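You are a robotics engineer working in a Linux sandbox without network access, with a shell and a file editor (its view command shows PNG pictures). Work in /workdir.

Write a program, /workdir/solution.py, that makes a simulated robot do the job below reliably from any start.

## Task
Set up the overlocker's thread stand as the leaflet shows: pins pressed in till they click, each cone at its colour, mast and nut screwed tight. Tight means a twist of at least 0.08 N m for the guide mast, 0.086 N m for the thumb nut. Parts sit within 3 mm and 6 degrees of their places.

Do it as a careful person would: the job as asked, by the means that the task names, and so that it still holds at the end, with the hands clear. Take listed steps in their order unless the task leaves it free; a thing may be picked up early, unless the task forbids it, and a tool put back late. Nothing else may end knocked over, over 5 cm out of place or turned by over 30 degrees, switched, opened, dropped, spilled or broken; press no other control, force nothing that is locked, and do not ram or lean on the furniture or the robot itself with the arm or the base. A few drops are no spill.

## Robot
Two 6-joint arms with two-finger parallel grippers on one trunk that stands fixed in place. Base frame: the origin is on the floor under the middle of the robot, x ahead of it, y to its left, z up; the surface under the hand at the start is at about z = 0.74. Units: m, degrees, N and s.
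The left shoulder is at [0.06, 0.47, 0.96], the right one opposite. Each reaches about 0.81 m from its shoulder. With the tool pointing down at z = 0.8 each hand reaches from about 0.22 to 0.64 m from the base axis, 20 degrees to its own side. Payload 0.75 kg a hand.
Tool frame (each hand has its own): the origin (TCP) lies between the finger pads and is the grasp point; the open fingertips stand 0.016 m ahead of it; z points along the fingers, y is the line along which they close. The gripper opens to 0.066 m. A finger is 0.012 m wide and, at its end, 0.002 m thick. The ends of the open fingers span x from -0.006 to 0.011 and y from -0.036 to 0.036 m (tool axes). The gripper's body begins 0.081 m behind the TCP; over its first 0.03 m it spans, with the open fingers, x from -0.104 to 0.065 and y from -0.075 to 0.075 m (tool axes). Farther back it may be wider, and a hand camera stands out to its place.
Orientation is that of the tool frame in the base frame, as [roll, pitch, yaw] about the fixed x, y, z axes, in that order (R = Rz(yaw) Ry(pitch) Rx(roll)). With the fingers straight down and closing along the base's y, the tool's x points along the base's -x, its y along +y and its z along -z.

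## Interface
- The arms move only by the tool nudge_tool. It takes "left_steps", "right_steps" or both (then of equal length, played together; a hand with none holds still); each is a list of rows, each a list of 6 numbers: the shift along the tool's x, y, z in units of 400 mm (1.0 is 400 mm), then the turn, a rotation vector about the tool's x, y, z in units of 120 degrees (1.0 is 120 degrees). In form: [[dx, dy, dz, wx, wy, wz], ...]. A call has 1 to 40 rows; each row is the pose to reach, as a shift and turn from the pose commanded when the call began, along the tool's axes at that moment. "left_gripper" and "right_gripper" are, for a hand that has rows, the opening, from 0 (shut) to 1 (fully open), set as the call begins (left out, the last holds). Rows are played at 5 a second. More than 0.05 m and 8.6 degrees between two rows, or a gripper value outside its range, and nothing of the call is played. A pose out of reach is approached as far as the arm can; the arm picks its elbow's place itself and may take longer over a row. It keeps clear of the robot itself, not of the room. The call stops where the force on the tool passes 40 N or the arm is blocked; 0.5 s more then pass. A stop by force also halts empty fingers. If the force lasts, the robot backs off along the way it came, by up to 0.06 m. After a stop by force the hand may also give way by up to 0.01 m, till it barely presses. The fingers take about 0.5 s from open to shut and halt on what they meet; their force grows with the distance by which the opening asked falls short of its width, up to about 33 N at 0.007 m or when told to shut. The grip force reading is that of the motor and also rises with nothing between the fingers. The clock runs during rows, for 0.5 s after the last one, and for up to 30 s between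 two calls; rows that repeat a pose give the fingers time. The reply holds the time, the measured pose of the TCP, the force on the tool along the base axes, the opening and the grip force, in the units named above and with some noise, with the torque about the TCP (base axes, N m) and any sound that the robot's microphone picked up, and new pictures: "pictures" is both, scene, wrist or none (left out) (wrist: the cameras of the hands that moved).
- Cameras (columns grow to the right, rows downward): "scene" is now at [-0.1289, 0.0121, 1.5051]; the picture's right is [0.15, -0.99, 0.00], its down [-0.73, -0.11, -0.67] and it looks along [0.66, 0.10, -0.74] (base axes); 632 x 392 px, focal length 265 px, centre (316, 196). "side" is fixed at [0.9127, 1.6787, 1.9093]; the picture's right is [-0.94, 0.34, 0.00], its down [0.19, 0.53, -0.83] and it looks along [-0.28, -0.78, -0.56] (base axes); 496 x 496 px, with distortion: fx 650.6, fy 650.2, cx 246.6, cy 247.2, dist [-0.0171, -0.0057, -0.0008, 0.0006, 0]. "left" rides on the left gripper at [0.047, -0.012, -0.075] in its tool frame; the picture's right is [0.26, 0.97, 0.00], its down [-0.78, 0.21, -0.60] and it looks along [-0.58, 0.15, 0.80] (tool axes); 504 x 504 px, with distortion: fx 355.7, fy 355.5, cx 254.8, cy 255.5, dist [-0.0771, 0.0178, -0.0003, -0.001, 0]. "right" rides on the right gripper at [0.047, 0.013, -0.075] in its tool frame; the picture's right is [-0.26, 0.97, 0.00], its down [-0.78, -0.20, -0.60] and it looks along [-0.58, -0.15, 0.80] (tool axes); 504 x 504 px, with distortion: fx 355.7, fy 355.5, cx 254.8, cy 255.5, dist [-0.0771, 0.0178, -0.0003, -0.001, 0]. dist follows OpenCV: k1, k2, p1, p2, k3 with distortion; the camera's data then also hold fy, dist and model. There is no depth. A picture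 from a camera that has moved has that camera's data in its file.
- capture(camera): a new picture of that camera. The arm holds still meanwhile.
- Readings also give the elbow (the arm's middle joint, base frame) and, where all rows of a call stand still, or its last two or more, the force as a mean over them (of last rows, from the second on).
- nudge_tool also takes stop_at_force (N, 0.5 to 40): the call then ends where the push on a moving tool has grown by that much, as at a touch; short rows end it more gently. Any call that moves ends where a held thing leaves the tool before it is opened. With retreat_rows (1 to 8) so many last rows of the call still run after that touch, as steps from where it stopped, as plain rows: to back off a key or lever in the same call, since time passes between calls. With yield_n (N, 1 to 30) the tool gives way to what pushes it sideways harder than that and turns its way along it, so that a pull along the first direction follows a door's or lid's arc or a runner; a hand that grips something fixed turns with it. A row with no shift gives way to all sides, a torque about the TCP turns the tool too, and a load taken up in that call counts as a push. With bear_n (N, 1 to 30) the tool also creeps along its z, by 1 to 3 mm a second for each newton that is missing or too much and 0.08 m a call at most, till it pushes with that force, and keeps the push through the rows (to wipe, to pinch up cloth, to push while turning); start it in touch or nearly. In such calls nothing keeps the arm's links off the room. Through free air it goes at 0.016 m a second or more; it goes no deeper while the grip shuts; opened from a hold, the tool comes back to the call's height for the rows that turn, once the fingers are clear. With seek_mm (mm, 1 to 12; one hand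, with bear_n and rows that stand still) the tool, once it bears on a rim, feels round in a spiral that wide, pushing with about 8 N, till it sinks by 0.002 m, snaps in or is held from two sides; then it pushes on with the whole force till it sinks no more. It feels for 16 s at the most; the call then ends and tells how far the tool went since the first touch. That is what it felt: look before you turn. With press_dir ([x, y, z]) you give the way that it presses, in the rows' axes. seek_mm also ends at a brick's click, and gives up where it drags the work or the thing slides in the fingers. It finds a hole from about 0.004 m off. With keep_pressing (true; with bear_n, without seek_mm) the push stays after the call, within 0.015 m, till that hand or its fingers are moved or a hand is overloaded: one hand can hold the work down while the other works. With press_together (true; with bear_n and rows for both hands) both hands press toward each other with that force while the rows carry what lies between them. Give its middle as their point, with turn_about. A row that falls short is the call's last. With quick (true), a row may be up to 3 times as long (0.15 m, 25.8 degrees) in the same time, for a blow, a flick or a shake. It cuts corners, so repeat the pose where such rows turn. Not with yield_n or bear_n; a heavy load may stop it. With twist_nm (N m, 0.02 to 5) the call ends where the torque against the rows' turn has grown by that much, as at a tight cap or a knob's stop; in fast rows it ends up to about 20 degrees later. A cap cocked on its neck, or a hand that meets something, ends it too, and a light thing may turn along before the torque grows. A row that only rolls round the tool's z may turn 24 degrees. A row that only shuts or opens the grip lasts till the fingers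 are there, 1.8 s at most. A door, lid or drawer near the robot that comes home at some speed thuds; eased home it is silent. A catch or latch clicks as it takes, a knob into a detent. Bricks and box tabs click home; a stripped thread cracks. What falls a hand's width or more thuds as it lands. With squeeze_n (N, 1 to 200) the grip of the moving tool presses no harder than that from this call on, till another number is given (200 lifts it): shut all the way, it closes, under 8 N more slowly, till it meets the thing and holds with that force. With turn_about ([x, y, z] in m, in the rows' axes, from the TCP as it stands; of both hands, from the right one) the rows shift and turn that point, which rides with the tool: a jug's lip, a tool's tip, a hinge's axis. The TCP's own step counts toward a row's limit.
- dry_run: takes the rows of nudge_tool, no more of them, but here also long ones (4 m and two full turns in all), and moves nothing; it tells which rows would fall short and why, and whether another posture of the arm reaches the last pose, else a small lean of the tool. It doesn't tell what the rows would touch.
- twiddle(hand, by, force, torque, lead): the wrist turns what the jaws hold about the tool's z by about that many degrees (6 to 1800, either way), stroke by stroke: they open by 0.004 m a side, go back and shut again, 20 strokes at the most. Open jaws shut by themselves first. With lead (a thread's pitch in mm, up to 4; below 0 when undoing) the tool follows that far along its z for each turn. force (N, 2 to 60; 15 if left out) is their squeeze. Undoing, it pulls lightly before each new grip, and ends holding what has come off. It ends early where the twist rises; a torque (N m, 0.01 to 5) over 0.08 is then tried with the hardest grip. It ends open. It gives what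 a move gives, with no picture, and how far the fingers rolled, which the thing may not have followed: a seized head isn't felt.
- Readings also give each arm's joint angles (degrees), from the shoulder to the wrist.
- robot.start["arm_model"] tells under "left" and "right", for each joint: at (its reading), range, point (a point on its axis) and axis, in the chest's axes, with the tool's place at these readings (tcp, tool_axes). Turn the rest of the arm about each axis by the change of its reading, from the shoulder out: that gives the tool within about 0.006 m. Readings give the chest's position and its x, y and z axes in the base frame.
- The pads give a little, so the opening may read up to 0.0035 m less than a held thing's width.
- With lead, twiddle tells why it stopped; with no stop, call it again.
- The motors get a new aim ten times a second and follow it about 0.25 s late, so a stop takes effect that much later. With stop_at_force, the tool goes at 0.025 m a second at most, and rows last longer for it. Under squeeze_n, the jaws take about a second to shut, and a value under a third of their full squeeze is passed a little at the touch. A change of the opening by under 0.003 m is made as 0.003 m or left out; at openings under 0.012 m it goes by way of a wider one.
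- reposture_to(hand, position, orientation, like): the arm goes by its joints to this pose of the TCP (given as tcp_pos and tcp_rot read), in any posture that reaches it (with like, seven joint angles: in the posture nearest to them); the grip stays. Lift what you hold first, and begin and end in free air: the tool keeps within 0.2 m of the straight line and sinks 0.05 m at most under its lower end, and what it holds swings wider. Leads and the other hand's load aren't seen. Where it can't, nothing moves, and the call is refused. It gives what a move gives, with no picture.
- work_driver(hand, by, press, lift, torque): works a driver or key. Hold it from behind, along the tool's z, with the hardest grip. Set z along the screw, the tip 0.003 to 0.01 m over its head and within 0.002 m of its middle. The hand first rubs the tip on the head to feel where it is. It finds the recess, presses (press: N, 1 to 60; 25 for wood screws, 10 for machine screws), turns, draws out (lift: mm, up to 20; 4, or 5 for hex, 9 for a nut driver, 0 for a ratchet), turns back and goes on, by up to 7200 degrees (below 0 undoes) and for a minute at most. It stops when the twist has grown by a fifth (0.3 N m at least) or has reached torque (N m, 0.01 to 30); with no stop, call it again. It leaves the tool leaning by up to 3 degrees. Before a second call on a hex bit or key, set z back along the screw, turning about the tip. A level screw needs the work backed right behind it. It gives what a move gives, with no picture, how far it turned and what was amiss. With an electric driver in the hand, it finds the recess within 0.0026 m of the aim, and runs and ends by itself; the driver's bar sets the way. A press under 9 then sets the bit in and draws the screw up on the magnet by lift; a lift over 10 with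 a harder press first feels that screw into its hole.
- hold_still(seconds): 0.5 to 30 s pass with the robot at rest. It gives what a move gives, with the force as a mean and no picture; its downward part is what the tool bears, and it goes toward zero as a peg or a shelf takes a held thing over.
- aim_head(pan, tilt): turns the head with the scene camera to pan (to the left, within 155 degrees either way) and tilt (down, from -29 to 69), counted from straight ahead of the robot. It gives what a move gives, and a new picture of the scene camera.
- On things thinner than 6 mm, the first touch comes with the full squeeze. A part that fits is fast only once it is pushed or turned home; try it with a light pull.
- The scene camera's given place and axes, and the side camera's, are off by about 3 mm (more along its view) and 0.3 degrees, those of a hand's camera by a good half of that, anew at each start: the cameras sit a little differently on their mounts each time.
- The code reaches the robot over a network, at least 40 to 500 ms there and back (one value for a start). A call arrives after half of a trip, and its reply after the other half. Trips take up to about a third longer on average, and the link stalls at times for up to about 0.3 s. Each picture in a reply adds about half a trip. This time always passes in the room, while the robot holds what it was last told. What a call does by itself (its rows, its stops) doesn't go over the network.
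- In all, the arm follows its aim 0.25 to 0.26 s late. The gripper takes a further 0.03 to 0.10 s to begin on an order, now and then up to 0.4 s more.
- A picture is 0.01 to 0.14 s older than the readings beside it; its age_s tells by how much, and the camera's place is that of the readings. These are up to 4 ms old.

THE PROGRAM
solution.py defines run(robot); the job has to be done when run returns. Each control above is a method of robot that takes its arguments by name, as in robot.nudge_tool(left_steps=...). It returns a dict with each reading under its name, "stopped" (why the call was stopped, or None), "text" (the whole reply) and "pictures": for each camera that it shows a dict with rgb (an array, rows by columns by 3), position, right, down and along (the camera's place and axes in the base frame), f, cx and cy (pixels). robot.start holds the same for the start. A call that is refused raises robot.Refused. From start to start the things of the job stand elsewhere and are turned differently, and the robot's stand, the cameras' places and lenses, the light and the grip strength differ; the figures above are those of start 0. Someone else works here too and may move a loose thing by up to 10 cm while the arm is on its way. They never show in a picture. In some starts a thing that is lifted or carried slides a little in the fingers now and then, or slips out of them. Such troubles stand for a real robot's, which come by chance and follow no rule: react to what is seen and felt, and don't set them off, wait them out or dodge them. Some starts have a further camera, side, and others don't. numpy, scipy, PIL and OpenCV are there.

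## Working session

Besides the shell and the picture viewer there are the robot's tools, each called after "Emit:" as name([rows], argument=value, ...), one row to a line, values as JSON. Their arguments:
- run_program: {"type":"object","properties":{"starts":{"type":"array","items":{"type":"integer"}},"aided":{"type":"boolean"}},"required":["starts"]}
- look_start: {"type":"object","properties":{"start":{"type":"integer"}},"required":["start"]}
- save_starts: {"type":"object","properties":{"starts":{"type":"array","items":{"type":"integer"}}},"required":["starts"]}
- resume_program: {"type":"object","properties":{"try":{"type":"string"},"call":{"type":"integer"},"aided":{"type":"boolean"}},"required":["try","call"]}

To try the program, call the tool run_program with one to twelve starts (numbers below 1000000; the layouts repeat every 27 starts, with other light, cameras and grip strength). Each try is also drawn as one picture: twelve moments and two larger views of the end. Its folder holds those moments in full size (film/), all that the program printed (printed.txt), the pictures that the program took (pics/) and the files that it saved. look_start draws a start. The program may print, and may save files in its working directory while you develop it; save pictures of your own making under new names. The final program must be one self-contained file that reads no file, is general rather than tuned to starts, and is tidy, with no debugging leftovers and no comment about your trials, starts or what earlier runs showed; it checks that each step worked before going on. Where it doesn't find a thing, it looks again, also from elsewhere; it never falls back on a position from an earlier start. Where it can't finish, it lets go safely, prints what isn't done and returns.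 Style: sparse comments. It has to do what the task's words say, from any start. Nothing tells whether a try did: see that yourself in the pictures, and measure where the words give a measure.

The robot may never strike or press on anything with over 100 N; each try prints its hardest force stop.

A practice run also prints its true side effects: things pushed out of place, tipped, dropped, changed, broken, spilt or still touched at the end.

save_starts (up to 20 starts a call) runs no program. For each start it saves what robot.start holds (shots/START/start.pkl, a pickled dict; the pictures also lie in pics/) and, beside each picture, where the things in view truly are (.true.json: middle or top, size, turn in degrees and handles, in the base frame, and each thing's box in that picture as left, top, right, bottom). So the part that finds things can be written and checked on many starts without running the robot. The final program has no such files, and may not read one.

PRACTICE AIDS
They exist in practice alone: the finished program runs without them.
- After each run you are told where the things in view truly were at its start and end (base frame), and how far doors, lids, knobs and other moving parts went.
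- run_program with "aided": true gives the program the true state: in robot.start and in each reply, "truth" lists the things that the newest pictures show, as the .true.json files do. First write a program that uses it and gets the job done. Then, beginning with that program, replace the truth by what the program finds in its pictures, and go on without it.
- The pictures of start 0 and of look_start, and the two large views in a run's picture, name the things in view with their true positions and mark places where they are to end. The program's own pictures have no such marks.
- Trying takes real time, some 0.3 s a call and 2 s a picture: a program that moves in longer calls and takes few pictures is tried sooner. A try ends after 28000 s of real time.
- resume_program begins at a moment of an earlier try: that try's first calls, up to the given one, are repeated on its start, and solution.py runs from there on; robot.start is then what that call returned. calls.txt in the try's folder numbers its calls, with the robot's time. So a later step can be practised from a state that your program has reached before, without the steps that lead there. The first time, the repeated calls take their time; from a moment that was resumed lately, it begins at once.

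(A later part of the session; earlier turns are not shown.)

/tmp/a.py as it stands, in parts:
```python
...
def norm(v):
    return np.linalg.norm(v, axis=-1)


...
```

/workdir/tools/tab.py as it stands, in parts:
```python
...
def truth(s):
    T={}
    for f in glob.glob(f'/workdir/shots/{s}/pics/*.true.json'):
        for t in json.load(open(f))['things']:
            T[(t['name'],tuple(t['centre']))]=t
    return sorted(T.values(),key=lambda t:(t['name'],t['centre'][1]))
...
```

```bash
cd /workdir && cat src/b_arm.py; cat tools/sim.py; cat tools/j0.py; cat src/dev.py; cat runs/079_start117/printed.txt; nproc; free -m
```

```text
# ---------------------------------------------------------------- arms

UPPER_ARM = np.array([0.05955, 0.0, 0.3])
FOREARM = 0.3
WRIST = 0.2
FLANGE = np.array([[0.0, 0, 1], [0, 1, 0], [-1, 0, 0]])
JOINT_LOW = np.array([-120, -70, 24, -150, -95, -170]) * RAD
JOINT_HIGH = np.array([120, 68, 160, 150, 118, 170]) * RAD
OPEN = 0.066
PAD = np.array([0.004, 0.0, 0.0135])
# Corners of a finger, with y counted from its tip; then the hand's body as boxes.
FINGER = np.array([(x, y, z) for z, xs, ys in ((0.016, (-0.001, 0.009), (0, 0.002)), (-0.03, (-0.022, 0.02), (0.005, 0.02)),
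                                               (-0.042, (-0.029, 0.028), (0.006, 0.026)), (-0.075, (-0.029, 0.028), (0.006, 0.03)))
                   for x in xs for y in ys])
BODY = np.array([[(-0.024, -0.075, -0.1), (0.024, 0.075, -0.072)], [(0.02, -0.028, -0.1), (0.066, 0.028, -0.066)],
                 [(-0.116, -0.028, -0.14), (-0.02, 0.028, -0.092)], [(-0.04, -0.032, -0.23), (0.03, 0.032, -0.09)]])
STIFFNESS = np.array([170, 120, 330, 80, 110, 12])
# Each joint's sag, its lag after a move and its dead band: a fixed part, and a part per metre of the hand's lever.
SAG = np.array([[0, -0.25, 0.29, 0, 0, 0], [0, 3.34, 0.29, 5.6, 3.4, 0]]) * RAD
FRICTION = np.array([[0.1, 0.28, 0.42, 0.13, 0.23, 0.19], [0, 1.72, 0, 0, 0, 0]]) * RAD
DEAD_BAND = np.array([[0.14, 0.4, 0.5, 0.13, 0.22, 0.19], [0, 1.8, 0, 0, 0, 0]]) * RAD
# Within its dead band a joint still creeps toward its command, with this time constant.
CREEP = np.array([11, 36, 8.5, 25, 10, 25])
# Calibration of an arm: joint offsets, then shift and turn of the camera, then of the arm's foot.
CAL_SPREAD = np.r_[np.array([0.5, 0.5, 0.6, 1.8, 1.8, 1.8]) * RAD,
                   [0.002] * 3, [0.2 * RAD] * 3, [0.002] * 3, [0.3 * RAD] * 3]


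class Arm:
    """Kinematics of one arm. Joint angles are always as read; poses are true ones unless called read."""

    def __init__(self, name, start):
        self.name = name
        self.side = 1 if name == "left" else -1
        self.shoulder = np.array(start["arm_model"][name]["point"][1]) + start["chest position"]
        self.shoulder = self.shoulder.round(3)
        self.cal = np.zeros(18)
        self.read(start)
        self.aim = self.chain(self.q)[0]
        self.mount = self.aim.inv() @ camera_pose(start["pictures"][name])
        self.bias, self.way, self.wound, self.unsure = np.zeros((2, 6)), np.zeros(6), np.zeros(6), True
        self.held = self.hold = self.drift = None
        self.failed = []
        self.wood = np.array([0.26, -0.36])

    def chain(self, q):
        """Nominal tool pose, and the joints' places and axes."""
        s = self.side
        R1 = rz(-s * q[0])
        R2 = R1 @ ry(q[1])
        R3 = R2 @ ry(q[2] - np.pi / 2)
        R4 = R3 @ rx(-s * q[3])
        R5 = R4 @ ry(q[4])
        R6 = R5 @ rx(-s * q[5])
        elbow = self.shoulder + R2 @ UPPER_ARM
        wrist = elbow + R3[:, 0] * FOREARM
        places = np.array([self.shoulder, self.shoulder, elbow, wrist, wrist, wrist])
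        axes = np.array([-s * UP, R1[:, 1], R1[:, 1], -s * R3[:, 0], R4[:, 1], -s * R5[:, 0]])
        return Pose(wrist + R6[:, 0] * WRIST, R6 @ FLANGE), places, axes

    def jacobian(self, q, point):
        _, places, axes = self.chain(q)
        return np.hstack([cross(axes, point - places), axes]).T

    def foot(self):
        return Pose(self.shoulder + self.cal[12:15], turn(self.cal[15:])) @ Pose(-self.shoulder)

    def pose(self, q=None):
        return self.foot() @ self.chain((self.q if q is None else q) + self.cal[:6])[0]

    def lens(self):
        return self.mount.moved(self.cal[6:9], self.cal[9:12])

    def camera(self, q=None):
        return self.pose(q) @ self.lens()

    def camera_jacobian(self, q):
        tool = self.pose(q)
        p = tool(self.lens().p)
        J = np.zeros((6, 18))
        J[:, :6] = self.jacobian(q + self.cal[:6], p)
        J[:3, 6:9] = J[3:, 9:12] = tool.R
        J[:3, 12:15] = J[3:, 15:] = np.eye(3)
        J[:3, 15:] = cross(np.eye(3), p - self.shoulder).T
        return J

    def solve(self, pose, near=None):
        """Joint angles that put the tool at the pose, or None."""
        pose = self.foot().inv() @ pose
        d = pose.p - pose.axis * WRIST - self.shoulder
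        heading, out, far, upper = np.arctan2(d[1], d[0]), np.hypot(d[0], d[1]), norm(d), norm(UPPER_ARM)
        c = (upper ** 2 + far ** 2 - FOREARM ** 2) / (2 * upper * far)
        if c >= 1:
            return None
        q1 = np.pi / 2 - np.arctan2(d[2], out) - np.arccos(c) - np.arctan2(UPPER_ARM[0], UPPER_ARM[2])
        elbow = ry(q1) @ UPPER_ARM
        dip = np.arctan2(elbow[2] - d[2], out - elbow[0])
        M = (rz(heading) @ ry(dip)).T @ pose.R @ FLANGE.T
        q3, q4, q5 = np.arctan2(M[1, 0], -M[2, 0]), np.arccos(np.clip(M[0, 0], -1, 1)), np.arctan2(M[0, 1], M[0, 2])
        s = self.side
        q = np.array([-s * heading, q1, dip + np.pi / 2 - q1, -s * q3, q4, -s * q5]) - self.cal[:6]
        if near is not None:
            q[[3, 5]] = near[[3, 5]] + wrap(q[[3, 5]] - near[[3, 5]])
        return q if (q > JOINT_LOW).all() and (q < JOINT_HIGH).all() else None

    def read(self, reply):
        """Takes in a reply; the rounded joint angles are sharpened with the tool's pose."""
        n = self.name
        q = np.delete(reply[n + "_joint angles"], 2) * RAD
        told = Pose(reply[n + "_tcp_pos"], Rotation.from_euler("xyz", reply[n + "_tcp_rot"], degrees=True).as_matrix())
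        weight = np.r_[[3.5] * 3, [0.8] * 3]
        J = self.jacobian(q, told.p) * weight[:, None]
        self.q = q + np.linalg.solve(J.T @ J + np.eye(6), J.T @ (self.chain(q)[0].to(told) * weight))
        self.opening = reply[n + "_opening"]
        self.force = np.array(reply[n + "_contact_force"])

    def heading(self, point):
        return np.arctan2(point[1] - self.shoulder[1], point[0] - self.shoulder[0])

    def aimed(self, point, heading, tilt, distance, roll=0.0, above=0.0):
        """Tool pose from which the camera sees the point at that distance, just clear of the fingertips."""
        R = tool_axes(heading, tilt, roll)
        sight = unit(np.array([0.0, 0.0, 0.016]) - self.mount.p + [0.03 + above, self.mount.p[1] * 0.6, 0])
        return Pose(point - R @ (self.mount.p + sight * distance), R)

    def line(self, goal, step=0.02, q=None):
        """Joint angles along a straight line to the goal, or None."""
        q = self.q if q is None else q
        start = self.pose(q)
        d = start.to(goal)
        n = int(max(norm(d[:3]) / step, norm(d[3:]) / (5 * RAD))) + 1
        path = []
        for k in range(1, n + 1):
            nxt = self.solve(start.toward(goal, k / n), q)
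            if nxt is None or np.abs(nxt - q).max() > 25 * RAD:
                return None
            path.append(q := nxt)
        return path

    def sweep(self, goal, q=None, step=0.035):
        """Joint angles along a straight line in joint space, easing in and out."""
        q = self.q if q is None else q
        places = np.array([self.chain(q + (goal - q) * k / 4)[0].p for k in range(5)])
        n = int(max(norm(np.diff(places, axis=0)).sum() / step, np.abs(goal - q).max() / (6.5 * RAD))) + 1
        if n > 2:
            share = np.cumsum(np.r_[0.5, np.ones(n - 1), 0.5]) / n
        else:
            share = np.arange(1, n + 1) / n
        return [q + (goal - q) * s for s in share]

    def lever(self, q):
        return -self.jacobian(q, self.chain(q)[0]([0, 0, -0.1]))[2]

    def band(self):
        return DEAD_BAND[0] + DEAD_BAND[1] * np.abs(self.lever(self.q))

    def lag(self, q, way):
        """How far the joints rest from their command, having last moved the given way."""
        lever = self.lever(q)
        return SAG[0] + SAG[1] * lever + self.bias[0] - way * (FRICTION[0] + FRICTION[1] * np.abs(lever) + self.bias[1])

    def led_by(self, shifts):
        """How far shifts of the commanded pose lead the joints."""
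        return shifts @ np.linalg.inv(self.jacobian(self.q, self.pose().p)).T[:3]

    def shift_for(self, point, motion, way, seconds):
        """The shift of the commanded pose that best gives a point of the tool this motion, most of all across the way."""
        band, J, best = self.band(), self.jacobian(self.q, self.pose()(point))[:3], np.zeros(3)
        for step in (0.001, 0.0002):
            shifts = best + lattice((X, 8 * step, step), (Y, 8 * step, step), (Z, 8 * step, step))[:, :3]
            led = self.wound + self.led_by(shifts)
            miss = (led - np.clip(led, -band, band) * np.exp(-seconds / CREEP)) @ J.T - motion
            jerk = np.clip((abs(led) - band) / (0.15 * RAD) + 0.7, 0, 1) @ (0.04 * RAD * norm(J.T)) ** 2
            best = shifts[np.argmin(norm(miss) ** 2 - 0.7 * (miss @ way) ** 2 + 0.002 * norm(shifts) ** 2 + jerk)]
        return best

    def give(self, q, force):
        """How far the joints must be led for the tool to push with this force."""
        return force @ self.jacobian(q, self.chain(q)[0].p)[:3] / STIFFNESS

    def lead(self, path):
        """Commands for a path, and which joints it moves."""
        steps = np.diff(np.vstack([self.q, path]), axis=0)
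        moved = np.abs(steps).sum(0) > 0.04 * RAD
        commands = []
        for q, step in zip(path, steps):
            self.way = np.where(moved & (np.abs(step) > 1e-5), np.sign(step), self.way)
            commands.append(q - self.lag(q, self.way))
        return commands, moved

    def learn(self, goal, moved):
        """Corrects the lag by where the joints came to rest."""
        miss = np.clip(self.q - goal, -1.5 * RAD, 1.5 * RAD) * moved
        self.bias[0] += miss * (1 if self.unsure else 0.4)
        self.bias[1] = np.clip(self.bias[1] - (0 if self.unsure else 0.1) * miss * self.way, -0.1 * RAD, 0.4 * RAD)
        self.unsure = False

    def lose_aim(self):
        """After a stop the robot takes the measured pose for the commanded one."""
        self.aim, self.unsure = self.chain(self.q)[0], True
        self.bias[0] = 0

    def rows(self, commands):
        """Rows for nudge_tool, with steps put in where two commands lie too far apart."""
        poses, last = [], self.aim
        for q in commands:
            pose = self.chain(q)[0]
            d = last.to(pose)
            n = int(max(norm(d[:3]) / 0.049, norm(d[3:]) / (8.4 * RAD))) + 1
            poses += [last.toward(pose, k / n) for k in range(1, n + 1)]
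            last = pose
        return poses

    def steps(self, poses):
        rows = [self.aim.inv() @ pose for pose in poses]
        return [np.r_[r.p / 0.4, turn_of(r.R) / (120 * RAD)].tolist() for r in rows]


def camera_pose(picture):
    u, _, v = np.linalg.svd(np.array([picture["right"], picture["down"], picture["along"]]).T)
    return Pose(picture["position"], u @ v)


"""kinematic dry run of the whole job: sim.py layouts.."""
import sys; sys.path.insert(0,'/workdir/tools')
from rooms import *
class F:
    def __init__(s,p): s.pose=p; s.share=1; s.count=99
LOG=[]
def nt(*a):
    if a[0] in('fetch','aside','drag','shift','swing','tip'): LOG.append(a)
off.note=nt; off.keep=lambda *a:None; off.against=lambda *a:''; off.locate=lambda part,*a,**k:F(part.pose)
off.Part.has_colour=lambda *a:True; off.share_of=lambda *a:1
_shown=off.shown; off.shown=lambda v,p:True
off.Arm.lag=lambda s,q,w:np.zeros(6); off.Arm.give=lambda s,q,f:np.zeros(6)
class Dry(Job):
    def upd(s):
        for a in s.arms:
            if a.held: a.held.pose=a.pose()@a.hold
    def play(s,commands,**o):
        for a,c in commands.items():
            a.q=c[-1].copy(); s.reply['clock']+=len(c)*.2+.7
            if a.name+'_gripper' in o: a.opening=o[a.name+'_gripper']*OPEN
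            s.maxq=max(s.maxq,max(q[2] for q in c))
        s.upd()
    def follow(s,paths,learn=True,rest=3,**o): return s.play(paths,**o)
    def shift(s,arm,by,rows=2):
        q=arm.solve(arm.pose().moved(by),arm.q)
        if q is None: raise Trouble('reach in shift')
        s.play({arm:[q]})
    def grip(s,arm,width,wait=4,**o): arm.opening=width or s.width
    def look(s,*arms): return [types.SimpleNamespace(arm=a) for a in arms]
    def creep(s,arm,point,goal,way,beyond=0,fine=False): s.shift(arm,goal+way*beyond-arm.pose()(point)); return beyond
    def sitting(s,part,views): return F(part.pose)
    def anchor(s,view,arm,kind):
        eye=view.arm
        v=types.SimpleNamespace(anchored=not(eye is arm and kind in('mast','guide')),pose=eye.camera()); v.without=lambda *a:v; return v
    def post_watcher(s,arm,point,across):
        w=super().post_watcher(arm,point,across)
        if not w: s.blind.append(arm.held.kind)
        else: LOG.append(('w',round(np.arccos(level(point-across)@level(point-w.camera().p))/RAD),round(norm(point-w.camera().p)*100)))
        return w
    def measure_hold(s,arm,*a): return F(arm.held.pose)
    def measure_lean(s,arm,pin,views): return pin.pose
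    def base_in_place(s,v): return True
    def find_base(s): s.rise()
    def grasp(s,arm,part,grip,sq): s.width=part.width(grip(PAD)[2]); LOG.append(('pick',arm.name[0],round(np.arccos(-grip.axis[2]*.9999)/RAD))); super().grasp(arm,part,grip,sq)
    def drag(s,g): s.width=.006; super().drag(g)
    def press(s,*a): return True
    def haul(s,arm,shift): s.play({arm:[arm.solve(arm.pose().moved(shift),arm.q)]})
    def roll(s,arm,angle,step,**o): arm.q[5]=-arm.side*angle; s.reply['text']='snap torque grew'; return True
def go(n):
    J=room(n); J.__class__=Dry; J.reply={'clock':0,'text':'snap','stopped':None,'left_moment':[0,0,1],'right_moment':[0,0,1],'left_grasp_force':0,'right_grasp_force':0}; J.maxq=0; J.blind=[]; J.aside=False
    class Rb: truth=[]
    J.robot=Rb
    for a in J.arms: a.opening=OPEN; a.held=None
    LOG.clear(); err=''; t=time.time()
    try: whole(J)
    except Trouble as e: err='!! '+str(e)+' @'+'/'.join(f.name for f in traceback.extract_tb(e.__traceback__)[2:])
    out=[]
    for l in LOG:
        if l[0]=='fetch': out.append(f'{l[1][0]}{min(l[3]):.0f}')
        elif l[0]=='pick': out[-1]+=f'{l[1]}{l[2]}'
        elif l[0]=='w': out[-1]+=f'/{l[1]}' if out[-1][0] in 'mpgn' or not 50<l[1]<130 else ''
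        elif l[0]=='swing': out.append(f'S{l[1]:.0f}{l[2][0]}{l[4]}')
        elif l[0]=='aside': out.append(f'A{l[1].kind[0]}{l[2]:.0f}')
        elif l[0]=='drag': out.append(f'D{l[1]:.0f}{l[2] and l[2][0]}{norm(l[3] if l[3] is not None else [0])*100:.0f}cm')
    P=J.base.pose
    print(n,'%.2f/%.2f'%tuple(norm((P(STUD)-a.shoulder)[:2]) for a in J.arms),' '.join(out),J.blind or '',err,'%.0fs'%(time.time()-t),flush=True)
    return J
def whole(J):
    J.shift_base()
    for kind,seats in SEATS.items():
        for _ in seats: J.mount(kind)
        if kind in SCREWS: J.width=SCREWS[kind][1]; J.tighten(J.seated(kind)[0])
    g=J.seated('guide')[0]; g.seat=SEATS['guide'][0]@Pose(R=rz(-.55)); J.set_base(J.base.pose)
    pts=g.pose([[x, BAR, GUIDE_TOP] for x in (-0.03, 0, 0.03)]); arm=min(J.arms,key=lambda arm: norm(arm.shoulder - g.pose.p)); J.go_home(J.other(arm))
    if not J.post(arm, pts, None, OPEN, [p for p in J.parts if p.kind in ("guide", "nut", "mast")], 55 * RAD, 0.24): J.blind.append('look')
    J.swing_guide(g)
    J.rise()
if __name__=='__main__':
    for n in sys.argv[1:]: go(int(n))
def main(robot):
    J = Job(robot)
    for arm in J.arms: J.regain_aim(arm, SURVEY[0])
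    for k in range(2):
        v = J.look(*J.arms); say(len(v), J.reply['clock'], [(x.pose.p - J.reply['pictures'][x.arm.name]['position']) * 1e3 for x in v])
        v = J.look(J.left); say(list(J.reply['pictures']), J.reply['clock'])
    a = J.left; P = Pose((0.45, 0.15, 0.95), tool_axes(a.heading([0.45, 0.15]), 35 * RAD))
    J.follow({a: a.sweep(a.solve(P.moved(UP * 0.03)))})
    for fine in (False, True):
        J.follow({a: a.line(P.moved(UP * 0.022), 0.008)}); J.look(a); J.follow({a: a.line(P.moved(UP * 0.012), 0.008)})
        say(J.creep(a, PAD, P(PAD), -UP, 0.004 * fine, fine), J.reply['clock'])
import pickle, os, time, traceback
np.set_printoptions(suppress=True, linewidth=200, precision=2)
class Rec:
    def __init__(s, robot):
        s._r = robot; s.start = robot.start; s.Refused = robot.Refused; s.n = 0; s.truth = []; s.tbase = None
    def __getattr__(s, name):
        f = getattr(s._r, name)
        def g(**kw):
            r = f(**kw); s.n += 1
            if r.get('truth') and r.get('pictures'):
                s.truth = r['truth']
                for t in r['truth']:
                    if t['name'] == 'stand base': s.tbase = t
            if heard(r): say('    HEARD', s.n, heard(r))
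            return r
        return g
_out = open('out.txt', 'w')
def say(*a): print(*a, file=_out, flush=True)
note = say
def truth_of(reply, name): return [t for t in reply['truth'] if t['name'] == name]
import sys, types
def _register():
    m = sys.modules.get('sol') or types.ModuleType('sol'); sys.modules['sol'] = m
    for k, v in list(globals().items()):
        if isinstance(v, (type, types.FunctionType)) and v.__module__ in (__name__, 'sol'):
            v.__module__ = 'sol'; setattr(m, k, v)
def dump(obj, name):
    _register(); pickle.dump(obj, open(name, 'wb'))
def load(name):
    _register(); return pickle.load(open(name, 'rb'))
View.__getstate__ = lambda s: dict(s.__dict__, maps={})
Hands.__getstate__ = lambda s: dict(s.__dict__, robot=None)
def tr(robot, *names):
    out = {}
    for cam in ('scene', 'side'):
        try: r = robot.capture(camera=cam)
        except Exception: continue
        for t in r['truth']:
            if not names or t['name'] in names: out[(t['name'], tuple(t['centre']))] = (t['name'], t['centre'], t['yaw'], t['tilt'])
        if len(names) == 1 and out: break
    return list(out.values())
def brief(r, n):
    return f"t={r['clock']} F={r[n+'_contact_force']} M={r[n+'_moment']} op={r[n+'_opening']} gf={r[n+'_grasp_force']} stop={r['stopped']} " + ' | '.join(l for l in r['text'].split('\n') if not l.startswith(('left_', 'right_', 'clock', 'chest', 'head')))
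def run(robot):
    robot = Rec(robot)
    try: main(robot)
    except Exception: say(traceback.format_exc()); print('EXC')
NAME = {'pin': 'spool pin', 'mast': 'guide mast', 'holder': 'cone holder', 'cone': 'overlock cone', 'nut': 'thumb nut', 'guide': 'thread guide', 'base': 'stand base'}
def heard(r):
    return ' | '.join(l for l in r['text'].split('\n') if l and 'joints allow' not in l and 'stops so far' not in l and not l.startswith(('left_', 'right_', 'left : [', 'right : [', 'clock', 'chest', 'head', 'taken', 'pictures')))
def against(job, part, pose):
    """truth minus mine: centre xy, foot z, true tilt"""
    rb = job.robot
    if not rb.tbase: return ''
    G = job.base.pose @ flat(*rb.tbase['centre'][:2], rb.tbase['yaw'] * RAD).inv()
    c = pose([0, -0.027, 0.006]) if part.kind == 'guide' else pose(UP * PROFILES[part.kind][-1][0] / 2)
    T = [t for t in rb.truth if t['name'] == NAME[part.kind]]
    if not T: return 'T:none'
    t = min(T, key=lambda t: norm(G(t['centre']) - c))
    d = (G(t['centre']) - c) * 1e3
    return 'T:%.1f,%.1f,z%.1f,tilt%s/%.1f' % (d[0], d[1], d[2], t['tilt'], pose.lean / RAD) + (' yaw%.0f' % (wrap((t['yaw'] - rb.tbase['yaw']) * RAD) / RAD) if part.kind == 'guide' else '')
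_kept = [0]
def keep(job, tag, part, views, fit):
    _kept[0] += 1
    dump((tag, copy(part), views, fit), 'k%03d.pkl' % _kept[0]); say('    kept', _kept[0])
def checkpoint(job, name):
    job.calls = job.robot.n
    open('ck_%s.txt' % name, 'w').write(str(job.reply['clock'])); dump(job, 'ck_%s.pkl' % name); say('CHECKPOINT', name, job.robot.n, job.reply['clock'])
def restore(robot, path):
    job = load('/workdir/runs/' + path); job.robot = robot; robot.n = job.calls
    return job
Hands.__getstate__ = lambda s: dict(s.__dict__, robot=None, reply={k: v for k, v in s.reply.items() if k != 'pictures'})
Arm.drift = None
Arm.wound = np.zeros(6)
Arm.failed = ()
Part.fast = False; Part.turns = 0
Hands.snaps = 0
def resume(robot):
    import glob
    for f in sorted(glob.glob('/workdir/runs/*/ck_*.pkl'), reverse=True):
        t = f[:-4] + '.txt'
        if os.path.exists(t) and not -0.2 < robot.start['clock'] - float(open(t).read()) < 1.6: continue
        J = load(f)
        if -0.2 < robot.start['clock'] - J.reply['clock'] < 1.6 and norm(np.array(J.reply['left_tcp_pos']) - robot.start.get('left_tcp_pos', J.reply['left_tcp_pos'])) < 0.002:
            for p in J.seated('guide').values():
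                if not J.seated('nut'): p.seat = SEATS['guide'][0] @ DROOP
            for a in J.arms: a.failed = list(a.failed)
            if not hasattr(J, 'rack'): J.rack = np.array([p.pose.p for p in load(os.path.dirname(f) + '/ck_look.pkl').parts if p.kind in RODS])
            J.set_base(J.base.pose); say('RESUMED', f); J.robot = robot; robot.n = J.calls
            return J
    raise RuntimeError('no checkpoint at %s' % robot.start['clock'])
def judge(J):
    rb = J.robot; T = {}
    for cam in ('left', 'right', 'scene', 'side'):
        try: r = rb.capture(camera=cam)
        except Exception: continue
        for t in r.get('truth', []): T[(t['name'], tuple(t['centre']))] = t
    b = rb.tbase
    if not b: return
    B = flat(*b['centre'][:2], b['yaw'] * RAD).inv(); out = []
    for t in sorted(T.values(), key=lambda t: t['name']):
        if t['name'] == 'stand base': continue
        kind = [k for k, v in NAME.items() if v == t['name']]
        if not kind: continue
        kind = kind[0]; c = B(t['centre']); mid = [0, -0.027, 0.006] if kind == 'guide' else UP * PROFILES[kind][-1][0] / 2
        d = min((c - s(mid) for s in SEATS[kind]), key=norm) * 1e3
        out.append('%s%.0f,%.0f,%.0f/%d' % (kind[0], *d, t['tilt']) + ('y%.0f' % (wrap((t['yaw'] - b['yaw']) * RAD) / RAD) if kind == 'guide' else ''))
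    say('JUDGE', ' '.join(out))
def loop(J, upset=False, limit=4, until=None):
    failures = Counter()
    while step := J.next_step():
        try:
            if upset: say('RECOVER'); J.recover(); upset = False; checkpoint(J, 'rec%d' % J.robot.n); continue
            if until and until(step[0]): return
            say('STEP', step[0]); step[1](); w = step[0].split()
            checkpoint(J, 'look' if w[0] == 'find' else 'shift' if w[0] == 'bring' else w[2] + 'T' if w[0] == 'screw' else 'tamp' + w[2] if w[0] == 'press' else w[0] if w[0] in ('set', 'check') else 'up%d' % J.robot.n if w[0] == 'stand' else w[1] + w[2])
        except (Trouble, J.robot.Refused) as t:
            say('TROUBLE', step[0], ':', t, '@', '/'.join(f.name for f in traceback.extract_tb(t.__traceback__)[1:]), J.robot.n); upset = True; failures[step[0]] += 1
            for arm in J.arms: arm.failed.append(arm.pose())
            if failures[step[0]] > limit: say('GIVEUP'); break
    else: say('DONE', J.reply['clock'])
Trying to bring the base into reach: the base is not where it was.
Trying to screw the mast tight: a place is out of reach.
Trying to screw the mast tight: a place is out of reach.
Trying to screw the mast tight: a place is out of reach.
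Trying to screw the mast tight: a place is out of reach.
Trying to screw the mast tight: a place is out of reach.
Trying to screw the mast tight: a place is out of reach.
Trying to screw the mast tight: a place is out of reach.
Trying to screw the mast tight: a place is out of reach.
Not done: screw the mast tight, and all that follows.
2
               total        used        free      shared  buff/cache   available
Mem:            3984         311        3710          13         173        3672
Swap:              0           0           0
```

```bash
cd /workdir && cat tools/rooms.py; cat tools/tab.py; cat build.sh; cat tools/j1.py; grep -n "stand base" -r runs/079_start117/*.txt | head; ls runs/079_start117 | head -20
```

```text
import sys; sys.path.insert(0,'/workdir/tools')
from off import *
import off; off.note=lambda *a:None
KIND={v:k for k,v in NAME.items()}
def room(s):
    fs=sorted(f for f in glob.glob('/workdir/runs/*/ck_look.pkl') if int(f.split('_start')[1].split('/')[0])%27==s and f>'/workdir/runs/027')
    if fs or os.path.exists(f'/tmp/room{s}.pkl'):
        r=load(fs[-1] if fs else f'/tmp/room{s}.pkl'); r.__class__=Job
        for a in r.arms: a.q=HOME.copy()
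        r.real=True; return r
    class R_: start=pickle.load(open(f'/workdir/shots/{s}/start.pkl','rb'))
    r=Job(R_); r.real=False; cols=list(COLOURS); np.random.default_rng(s).shuffle(cols)
    for a in r.arms: a.q=HOME.copy()
    r.clear=(GRID[...,0]>0.18)&(GRID[...,0]<0.68); fixed=[]
    for t in truth(s):
        k=KIND[t['name']]; P=flat(*t['centre'][:2],t['yaw']*RAD,t['foot_top_z'][0])
        if k=='base': r.base=Part(k,P); continue
        if k=='guide': P=P@Pose((0,0.027,t['centre'][2]-0.006-P.p[2]))
        p=Part(k,P,cols.pop() if k=='cone' else None); r.parts.append(p)
        if k in('pin','mast'):
            r.clear&=norm((GRID-P.p)[...,:2])>0.038; fixed.append(np.c_[circle(P.p*[1,1,0]+UP*(TABLE+.014),.022,8)[:,:3],np.full(8,.014)])
        if k=='guide':
            for b in p.balls(): r.clear&=norm((GRID-b[:3])[...,:2])>0.016
    r.fixed=np.vstack(fixed); return r
def draw(r,poses=(),way=(),S=2.2,txt=''):
    im=cv2.resize(np.dstack([r.clear*220]*3).astype(np.uint8),None,fx=S,fy=S,interpolation=cv2.INTER_NEAREST)
    def px(p): return ((np.array(p)[...,:2]-GRID[0,0,:2])/CELL*S)[...,::-1].round().astype(np.int32)
    box=np.array([(-.15,-.06,0),(.15,-.06,0),(.15,.06,0),(-.15,.06,0)])
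    for P,c in [(r.base.pose,(0,0,0))]+[(P,(255,0,0)) for P in poses[-1:]]:
        cv2.polylines(im,[px(P(box))],True,c,1); cv2.circle(im,tuple(px(P(STUD)).tolist()),3,c,-1)
    for p in r.loose():
        if p.kind in STANDING: cv2.circle(im,tuple(px(p.pose.p).tolist()),int(RADIUS[p.kind]/CELL*S),{'holder':(80,80,80),'cone':(0,160,0),'nut':(0,120,255)}[p.kind],-1 if p not in way else 2)
    for a in r.arms: cv2.circle(im,tuple(px(a.shoulder).tolist()),int(0.49/CELL*S),(0,0,255),1)
    im=np.ascontiguousarray(im[::-1,::-1][int(30*S):,int(25*S):-int(45*S)]); cv2.putText(im,txt,(5,20),0,.6,(0,0,255),2); return im
import json,glob,pickle,numpy as np
def truth(s):
    T={}
    for f in glob.glob(f'/workdir/shots/{s}/pics/*.true.json'):
        for t in json.load(open(f))['things']:
            T[(t['name'],tuple(t['centre']))]=t
    return sorted(T.values(),key=lambda t:(t['name'],t['centre'][1]))
if __name__=='__main__':
  for s in range(40):
    d=pickle.load(open(f'shots/{s}/start.pkl','rb'))
    T=truth(s)
    print('==',s,list(d['pictures']),'scene',d['pictures']['scene']['position'],d['pictures']['scene']['f'],d['pictures']['scene']['rgb'].shape,d.get('head pan, tilt'),'L',d['left_tcp_pos'],'R',d['right_tcp_pos'],'sh',d['arm_model']['left']['point'][1],d['chest position'])
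    for n in ['stand base','guide mast','thread guide','thumb nut']:
        print('  ',n,[(t['centre'],t['yaw'],t['tilt']) for t in T if t['name']==n],end='')
    print()
    for n in ['spool pin','cone holder','overlock cone']:
        print('  ',n,[t['centre'][:2] for t in T if t['name']==n])
#!/bin/bash
# no args: final (lines ending in #D stripped); args: dev build with experiment files
cd /workdir
if [ -z "$1" ]; then cat src/[a-z]_*.py | grep -v '#D$' > solution.py; else cat src/[a-z]_*.py src/dev.py "$@" > solution.py; fi
python3 -m py_compile solution.py && rm -rf __pycache__
def main(robot):
    J = Job(robot) if not robot.start['clock'] > 1 else resume(robot)
    loop(J); judge(J); J.leave()
calls.txt
film
film.png
pics
printed.txt
solution.py
```

```bash
cd /workdir && cat src/a_geom.py | sed -n 1,124p; cat src/d_parts.py
```

```text
"""Sets up an overlocker's thread stand in the leaflet's order, with two arms and their hand cameras."""
from collections import Counter, namedtuple
from copy import copy
from functools import partial
from itertools import product

import cv2
import numpy as np
from scipy.spatial import ConvexHull
from scipy.spatial.transform import Rotation

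TABLE = 0.74
# A point of the upper front edge of the robot's platform, which runs along y.
PLATFORM = np.array([0.18, 0.0, 0.836])
UP = np.array([0.0, 0.0, 1.0])
RAD = np.pi / 180


class Trouble(Exception):
    """A step did not work."""


# ---------------------------------------------------------------- geometry

def rx(a):
    c, s = np.cos(a), np.sin(a)
    return np.array([[1, 0, 0], [0, c, -s], [0, s, c]])


def ry(a):
    c, s = np.cos(a), np.sin(a)
    return np.array([[c, 0, s], [0, 1, 0], [-s, 0, c]])


def rz(a):
    c, s = np.cos(a), np.sin(a)
    return np.array([[c, -s, 0], [s, c, 0], [0, 0, 1]])


def turn(w):
    return cv2.Rodrigues(np.asarray(w, float))[0]


def turn_of(R):
    return Rotation.from_matrix(R).as_rotvec()


def cross(a, b):
    a, b = np.asarray(a), np.asarray(b)
    return a[..., [1, 2, 0]] * b[..., [2, 0, 1]] - a[..., [2, 0, 1]] * b[..., [1, 2, 0]]


def norm(v):
    return np.linalg.norm(v, axis=-1)


def unit(v):
    v = np.asarray(v, float)
    return v / (norm(v)[..., None] + 1e-12)


def level(v):
    return unit(np.multiply(v, [1, 1, 0]))


def first(option):
    return option[0]


def wrap(a):
    return (a + np.pi) % (2 * np.pi) - np.pi


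class Pose:
    def __init__(self, p=(0, 0, 0), R=None):
        self.p = np.array(p, float)
        self.R = np.eye(3) if R is None else R

    def __matmul__(self, other):
        return Pose(self.p + self.R @ other.p, self.R @ other.R)

    def __call__(self, points):
        return np.asarray(points, float) @ self.R.T + self.p

    def inv(self):
        return Pose(-self.R.T @ self.p, self.R.T)

    def moved(self, shift, w=None):
        return Pose(self.p + shift, self.R if w is None else turn(w) @ self.R)

    def to(self, other):
        """Shift and turn, in the outer axes, that lead to the other pose."""
        return np.r_[other.p - self.p, turn_of(other.R @ self.R.T)]

    def toward(self, other, share):
        d = self.to(other) * share
        return self.moved(d[:3], d[3:])

    @property
    def axis(self):
        return self.R[:, 2]

    @property
    def yaw(self):
        return np.arctan2(self.R[1, 0], self.R[0, 0])

    @property
    def lean(self):
        return np.arccos(np.clip(self.R[2, 2], -1, 1))


def placed(pose, balls):
    return np.c_[pose(balls[:, :3]), balls[:, 3]]


def flat(x, y, yaw=0.0, z=TABLE):
    return Pose((x, y, z), rz(yaw))


def tool_axes(heading, tilt, roll=0.0):
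    """Fingers down, raised by tilt toward the heading; at roll 0 the camera is on the lower side."""
    return rz(heading) @ ry(-tilt) @ np.diag([-1.0, 1.0, -1.0]) @ rz(roll)


# ---------------------------------------------------------------- the parts, each with its origin under its middle

COLOURS = ("yellow", "green", "red", "blue")
BASE_TOP = 0.018
HOLES = np.array([[x, -0.016, BASE_TOP] for x in (-0.108, -0.036, 0.036, 0.108)])
STUD = np.array([0.0, 0.042, BASE_TOP])


def base_edges(inner):
    z = BASE_TOP
    edges = [segment((0.15, -0.06, z), (0.15, 0.06, z), 24), segment((0.15, 0.06, z), (-0.15, 0.06, z), 56),
             segment((-0.15, 0.06, z), (-0.15, -0.06, z), 24)]
    for a, b in np.r_[-0.15, np.c_[HOLES[:, 0] - 0.016, HOLES[:, 0] + 0.016].ravel(), 0.15].reshape(-1, 2):
        edges.append(segment((a + 0.002, -0.06, z), (b - 0.002, -0.06, z), 7))
    for hole in HOLES if inner else ():
        a, b = hole[0] - 0.016, hole[0] + 0.016
        edges += [circle(hole, 0.0043, 14, -1), segment((a, -0.059, z), (a, -0.049, z), 4),
                  segment((a + 0.001, -0.048, z), (b - 0.001, -0.048, z), 8), segment((b, -0.049, z), (b, -0.059, z), 4)]
    return np.vstack(edges)


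BASE_RIM, BASE_EDGES = base_edges(False), base_edges(True)


def base_rim(eye):
    return "white", BASE_RIM


def base_model(eye):
    return "white", BASE_EDGES


BAR = -0.058
GUIDE_TOP = 0.012
GUIDE_CORNERS = [(0.007, -0.011), (0.007, BAR + 0.008), (0.125, BAR + 0.008), (0.125, BAR - 0.008)]
GUIDE_CORNERS += [(-x, y) for x, y in GUIDE_CORNERS[::-1]]
HUB = circle(UP * GUIDE_TOP, 0.012, 24)
GUIDE_EDGES = np.vstack([segment((*b, GUIDE_TOP), (*a, GUIDE_TOP), int(norm(np.subtract(a, b)) / 0.005) + 2)
                         for a, b in zip(GUIDE_CORNERS, GUIDE_CORNERS[1:])]
                        + [HUB[HUB[:, 1] > -0.009], circle(UP * GUIDE_TOP, 0.0033, 12, -1)])

SEATS = {
    "mast": [Pose(STUD)],
    "pin": [Pose(hole - UP * 0.014) for hole in HOLES],
    "holder": [Pose(hole) for hole in HOLES],
    "cone": [Pose(hole + UP * 0.0035) for hole in HOLES],
    "guide": [Pose(STUD + UP * 0.2)],
    "nut": [Pose(STUD + UP * (0.2 + GUIDE_TOP))],
}

# The round parts: height and radius along the side, and the rims that show.
PROFILES = {
    "pin": [(0, 0.0025), (0.0017, 0.004), (0.0888, 0.004), (0.09, 0.0028)],
    "mast": [(0, 0.011), (0.036, 0.011), (0.036, 0.0062), (0.195, 0.0062), (0.195, 0.0105), (0.2, 0.0105),
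             (0.2, 0.0028), (0.224, 0.0028)],
    "holder": [(0, 0.028), (0.003, 0.028), (0.003, 0.0205), (0.032, 0.018), (0.034, 0.015)],
    "cone": [(0, 0.027), (0.007, 0.0293), (0.095, 0.0205), (0.098, 0.0152), (0.105, 0.0152)],
    "nut": [(0, 0.012), (0.004, 0.012), (0.004, 0.015), (0.018, 0.015), (0.018, 0.013), (0.02, 0.013)],
}
LENGTH = {kind: profile[-1][0] for kind, profile in PROFILES.items()}
RADIUS = {kind: max(r for _, r in profile) for kind, profile in PROFILES.items()}
RODS, STANDING = ("mast", "pin"), ("holder", "cone", "nut")
RIMS = {
    "pin": [(0.0017, 0.004), (0.0892, 0.0036)],
    "mast": [(0, 0.011), (0.036, 0.011), (0.195, 0.0105), (0.2, 0.0105), (0.2235, 0.0024)],
    "holder": [(0, 0.028), (0.003, 0.028), (0.034, 0.0044)],
    "cone": [(0.007, 0.0293), (0.095, 0.0205), (0.098, 0.0152), (0.105, 0.0152), (0.105, 0.0122)],
    "nut": [(0, 0.012), (0.004, 0.015), (0.018, 0.015), (0.02, 0.013)],
}


def outline(kind, eye):
    """The edges of a round part that show from the eye."""
    profile = np.array(PROFILES[kind])
    edges = [circle(UP * z, r, int(10 + r * 800)) for z, r in RIMS[kind]]
    for (z0, r0), (z1, r1) in zip(profile, profile[1:]):
        if z1 - z0 > 0.01:
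            c = (r0 + (r1 - r0) * (eye[2] - z0) / (z1 - z0)) / (np.hypot(eye[0], eye[1]) + 1e-6)
            for side in (1, -1) if abs(c) < 1 else ():
                out = rz(np.arctan2(eye[1], eye[0]) + side * np.arccos(c))[:, 0]
                edges.append(segment(out * r0 + UP * z0, out * r1 + UP * z1, int(4 + (z1 - z0) / 0.006)))
    edges = np.vstack(edges)
    ray = edges[:, None, :3] + unit(eye - edges[:, :3])[:, None] * np.geomspace(0.0007, 0.15, 30)[:, None]
    inside = norm(ray[..., :2]) < np.interp(ray[..., 2], *profile.T, left=0, right=0) - 0.0002
    return edges[~inside.any(1)]


# Until the nut clamps it, the guide hangs on the mast with its bar a little down.
DROOP = Pose(UP * 0.0008, rx(6.3 * RAD))


def mast_model(eye):
    edges = outline("mast", eye)
    return "rgb", edges[edges[:, 2] > 0.1]


def stud_model(eye):
    edges, hub = outline("mast", eye), HUB[HUB[:, 1] > -0.009]
    return "rgb", np.vstack([edges[edges[:, 2] > 0.2145], np.c_[DROOP(hub[:, :3]) + UP * 0.2, hub[:, 3:]]])


def balls_of(kind):
    """Balls (place, radius) that fill a part."""
    if kind == "base":
        return np.array([(x, y, 0.009, 0.01) for x in np.linspace(-0.142, 0.142, 21) for y in np.linspace(-0.052, 0.052, 9)]
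                        + [(*STUD[:2], 0.028, 0.004)])
    if kind == "guide":
        return np.array([(x, BAR, 0.006, 0.009) for x in np.linspace(-0.118, 0.118, 21)]
                        + [(0, y, 0.006, 0.009) for y in np.linspace(-0.048, 0.004, 6)])
    z, r = np.array(PROFILES[kind]).T
    if r.max() < 0.012:
        heights = np.linspace(0.004, z[-1] - 0.002, int(z[-1] / 0.006))
        return np.c_[heights[:, None] * UP, np.interp(heights, z, r)]
    heights = np.linspace(0.004, z[-1] - 0.003, int(z[-1] / 0.012) + 2)
    rings = [circle(UP * h, np.interp(h - 0.003, z, r) - 0.003, 12)[:, :3] for h in heights]
    return np.c_[np.vstack(rings), np.full(12 * len(rings), 0.004)]


BALLS = {kind: balls_of(kind) for kind in ("base", "guide", *PROFILES)}


class Part:
    def __init__(self, kind, pose, colour=None):
        self.kind, self.pose, self.colour = kind, pose, colour
        self.seat = self.slot = None
        self.fast, self.turns = False, 0

    def __str__(self):
        return f"{self.colour} {self.kind}" if self.colour else self.kind

    @property
    def fallen(self):
        return self.pose.lean > 9 * RAD

    @property
    def lying(self):
        return self.pose.lean > 45 * RAD

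    @property
    def middle(self):
        return self.balls()[:, :3].mean(0)

    def target(self, base):
        """A pose on the base that the part is meant for."""
        return base @ SEATS[self.kind][COLOURS.index(self.colour) if self.colour else 0]

    def width(self, height):
        return 0.014 if self.kind == "guide" else 2 * np.interp(height, *np.transpose(PROFILES[self.kind]))

    def put(self, base, slot):
        """Notes that the part sits in a place on the base."""
        self.slot, self.seat = slot, SEATS[self.kind][slot] @ (DROOP if self.kind == "guide" else Pose())
        self.pose = base.pose @ self.seat
        return self

    def has_colour(self, views):
        points = self.pose(np.outer([0.02, 0.035, 0.05], UP))
        return not self.colour or share_of(nearest_views(self, views), self.colour, points) > 0.25

    def balls(self, pose=None):
        return placed(pose or self.pose, BALLS[self.kind])

    def model(self, eye):
        if self.kind in ("base", "guide"):
            return "white", BASE_EDGES if self.kind == "base" else GUIDE_EDGES
        return "rgb", outline(self.kind, eye)

    def above(self, height):
        """The model with only its edges above a height."""
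        def model(eye):
            kind, edges = self.model(eye)
            return kind, edges[edges[:, 2] >= height]
        return model
```

```bash
cd /workdir && cat > /tmp/far.py <<'E'
import sys; sys.path.insert(0,'/workdir/tools')
from tab import *
S=np.array([[.06,.47],[.06,-.47]]); D=[]; rng=np.random.default_rng(0); allm=[]
for s in range(27):
    t=[t for t in truth(s) if t['name']=='stand base'][0]
    y=np.radians(t['yaw']); st=np.array(t['centre'][:2])+.042*np.array([-np.sin(y),np.cos(y)])
    d=np.linalg.norm(S-st,axis=1).min(); D.append(d)
    a=rng.uniform(0,2*np.pi,2000); r=rng.uniform(.04,.1,2000)
    m=np.linalg.norm(st+np.c_[r*np.cos(a),r*np.sin(a)]-S[:,None],axis=2).min(0); allm.append(m)
    print(s,np.round(t['centre'][:2],3),t['yaw'],round(d,3),[(m>l).mean().round(2) for l in (.715,.735,.755)])
m=np.concatenate(allm); print([(l,(m>l).mean()) for l in (.715,.725,.735,.745,.755,.765)])
E
python3 /tmp/far.py; cat tools/endcheck.py; cat tools/off.py; grep -h "^drag" runs/0[5-7]*/out.txt | sort | uniq -c | sort -k3 -n -r | head -30
```

```text
0 [0.416 0.091] -89.0 0.549 [np.float64(0.0), np.float64(0.0), np.float64(0.0)]
1 [ 0.428 -0.122] -91.0 0.537 [np.float64(0.0), np.float64(0.0), np.float64(0.0)]
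2 [0.546 0.117] 1.0 0.576 [np.float64(0.0), np.float64(0.0), np.float64(0.0)]
3 [ 0.539 -0.063] 9.0 0.651 [np.float64(0.04), np.float64(0.0), np.float64(0.0)]
4 [0.461 0.079] -92.0 0.592 [np.float64(0.0), np.float64(0.0), np.float64(0.0)]
5 [0.388 0.072] -88.0 0.542 [np.float64(0.0), np.float64(0.0), np.float64(0.0)]
6 [ 0.418 -0.093] -93.0 0.548 [np.float64(0.0), np.float64(0.0), np.float64(0.0)]
7 [ 0.439 -0.045] -91.0 0.598 [np.float64(0.0), np.float64(0.0), np.float64(0.0)]
8 [ 0.466 -0.127] -91.0 0.564 [np.float64(0.0), np.float64(0.0), np.float64(0.0)]
9 [0.542 0.031] -83.0 0.68 [np.float64(0.22), np.float64(0.09), np.float64(0.02)]
10 [ 0.541 -0.009] 68.0 0.64 [np.float64(0.0), np.float64(0.0), np.float64(0.0)]
11 [ 0.487 -0.054] -59.0 0.637 [np.float64(0.01), np.float64(0.0), np.float64(0.0)]
12 [0.457 0.004] -88.0 0.639 [np.float64(0.0), np.float64(0.0), np.float64(0.0)]
13 [ 0.524 -0.017] -158.0 0.634 [np.float64(0.02), np.float64(0.0), np.float64(0.0)]
14 [0.502 0.005] -84.0 0.668 [np.float64(0.07), np.float64(0.01), np.float64(0.0)]
15 [ 0.444 -0.056] -2.0 0.597 [np.float64(0.0), np.float64(0.0), np.float64(0.0)]
16 [0.427 0.038] -96.0 0.598 [np.float64(0.0), np.float64(0.0), np.float64(0.0)]
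17 [0.433 0.009] 92.0 0.569 [np.float64(0.0), np.float64(0.0), np.float64(0.0)]
18 [0.407 0.101] -93.0 0.538 [np.float64(0.0), np.float64(0.0), np.float64(0.0)]
19 [ 0.597 -0.082] 94.0 0.627 [np.float64(0.02), np.float64(0.0), np.float64(0.0)]
20 [0.441 0.149] 170.0 0.521 [np.float64(0.0), np.float64(0.0), np.float64(0.0)]
21 [ 0.428 -0.06 ] -90.0 0.58 [np.float64(0.0), np.float64(0.0), np.float64(0.0)]
22 [0.365 0.005] -88.0 0.579 [np.float64(0.0), np.float64(0.0), np.float64(0.0)]
23 [ 0.553 -0.05 ] 89.0 0.617 [np.float64(0.0), np.float64(0.0), np.float64(0.0)]
24 [0.49  0.103] -93.0 0.599 [np.float64(0.0), np.float64(0.0), np.float64(0.0)]
25 [0.37  0.131] -92.0 0.49 [np.float64(0.0), np.float64(0.0), np.float64(0.0)]
26 [0.491 0.017] -15.0 0.604 [np.float64(0.0), np.float64(0.0), np.float64(0.0)]
[(0.715, np.float64(0.014037037037037037)), (0.725, np.float64(0.007425925925925926)), (0.735, np.float64(0.003777777777777778)), (0.745, np.float64(0.0017777777777777779)), (0.755, np.float64(0.0007407407407407407)), (0.765, np.float64(0.00012962962962962963))]
"""end places (as told after a run) against the seats; base pose fitted to the told base, pins and mast"""
import numpy as np, sys
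from scipy.optimize import least_squares
H=np.array([[x,-16.] for x in(-108,-36,36,108)]); S=np.array([0,42.])
def check(n,base,yaw,pins,holders,cones,guide,gyaw,mast):
    def loc(v,p):
        c,s=np.cos(v[2]),np.sin(v[2]); return (np.array(p,float).reshape(-1,2)-v[:2])@np.array([[c,-s],[s,c]])
    def off(v,p): q=loc(v,p); return np.array([min(x-H,key=np.linalg.norm) for x in q])
    v=least_squares(lambda v:np.r_[v[:2]-base,(v[2]-np.radians(yaw))*57,off(v,pins).ravel(),(loc(v,mast)-S).ravel()],np.r_[base,np.radians(yaw)]).x
    m=lambda a:np.linalg.norm(a,axis=1).max()
    print(n,'max mm: pin %.1f holder %.1f cone %.1f mast %.1f guide %.1f; guide turn %.1f deg'%(m(off(v,pins)),m(off(v,holders)),m(off(v,cones)),m(loc(v,mast)-S),m(loc(v,guide)-[0,15]),(gyaw-np.degrees(v[2])+180)%360-180))
"""offline: from off import * gives the program's names"""
import glob,os,sys,pickle
sys.path.insert(0,'/workdir/tools')
os.makedirs('/tmp/off',exist_ok=True); _c=os.getcwd(); os.chdir('/tmp/off')
for _f in sorted(glob.glob('/workdir/src/[a-z]_*.py'))+['/workdir/src/dev.py']:
    exec(compile(open(_f).read(),_f,'exec'))
os.chdir(_c); _out=sys.stdout
from mont import mont
from tab import truth
def use(*fs):
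    for f in fs: exec(compile(open(f).read(),f,'exec'),globals())
    return globals()
class Replay:
    class Refused(Exception): pass
    def __init__(s,run): s.L=pickle.load(open(f'/workdir/runs/{run}/log.pkl','rb')); s.start=s.L[0]['reply']; s.n=0
    def __getattr__(s,name):
        def g(**kw):
            s.n+=1; assert s.L[s.n]['call']==name,(s.n,name,s.L[s.n]['call']); return s.L[s.n]['reply']
        return g
def grid(v,o,ex,ey,nx,ny,res,major=0.01):
    """rectified view on a plane with a grid; centre at o"""
    gx,gy=np.meshgrid(np.arange(-nx,nx)*res,-np.arange(-ny,ny)*res)
    u=v.project(np.array(o)+gx[...,None]*ex+gy[...,None]*ey).astype(np.float32)
    im=cv2.remap(v.rgb[:,:,::-1],u[...,0],u[...,1],cv2.INTER_CUBIC)
    m=int(round(major/res))
    im[ny%m::m,::4]=(255,160,0); im[::4,nx%m::m]=(255,160,0); im[ny,::2]=(0,255,0); im[::2,nx]=(0,255,0)
    return im
def overlay(v,model,pose,scale=2,im=None,col=(255,0,255)):
    if im is None: im=cv2.resize(v.rgb[:,:,::-1],None,fx=scale,fy=scale,interpolation=cv2.INTER_CUBIC)
    for kind,e in [model(pose.inv()(v.pose.p))]:
        for u in v.project(pose(e[:,:3])): cv2.circle(im,tuple(np.round((u+.5)*scale-.5).astype(int).tolist()),1,col,-1)
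    return im
def gam(im,g=.55): return (255*(im/255.)**g).astype(np.uint8)
def elev(v,p,nx,ny,res,major=.01):
    d=unit(np.r_[(np.array(p)-v.pose.p)[:2],0]); return grid(v,p,cross(d,UP),UP,nx,ny,res,major)
      1 drag 9.1 right [-0.13  0.02 -0.  ] 20
      1 drag 8.7 right [-0.13  0.01 -0.  ] 20
      1 drag 7.3 left [-0.13  0.04 -0.  ] 40
      1 drag 7.3 left [-0.01  0.2  -0.  ] 35
      1 drag 7.2 left [-0.13  0.04 -0.  ] 40
      1 drag 7.0 right [-0.26  0.02 -0.  ] 20
      2 drag 6.6 left [-0.13  0.05 -0.  ] 30
      1 drag 6.4 right [-0.26  0.02 -0.  ] 20
      2 drag 6.3 left [-0.14  0.1  -0.  ] 40
      1 drag 6.3 left [-0.18  0.06 -0.  ] 40
      1 drag 6.2 left [-0.18  0.06 -0.  ] 40
      2 drag 5.4 left [-0.14  0.08 -0.  ] 35
      1 drag 5.3 left [-0.13  0.12 -0.  ] 35
      1 drag 5.3 left [-0.13  0.11 -0.  ] 35
      1 drag 5.3 left [ 0.06  0.16 -0.  ] 25
      1 drag 5.1 right [-0.13 -0.03 -0.  ] 25
      1 drag 5.0 right [-0.13 -0.03 -0.  ] 25
      2 drag 4.2 right [-0.14  0.03 -0.  ] 10
      2 drag 4.0 right [-0.12  0.02 -0.  ] 5
      2 drag 3.6 left [-0.1  0.1 -0. ] 25
      1 drag 3.6 right [-0.14  0.01 -0.  ] 10
      1 drag 3.4 left [-0.1   0.11 -0.  ] 30
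      1 drag 3.4 left [-0.01  0.01 -0.  ] 35
      1 drag 3.2 left [-0.1   0.11 -0.  ] 30
      1 drag 3.2 left [ 0.04  0.1  -0.  ] 15
      2 drag 3.1 left [-0.02  0.06 -0.  ] 30
      1 drag 2.6 left [-0.08  0.08 -0.  ] 20
      2 drag 2.3 left [-0.09  0.08 -0.  ] 20
      2 drag 1.9 left [-0.1   0.06 -0.  ] 20
      1 drag 1.9 left [-0.11  0.06 -0.  ] 20
```

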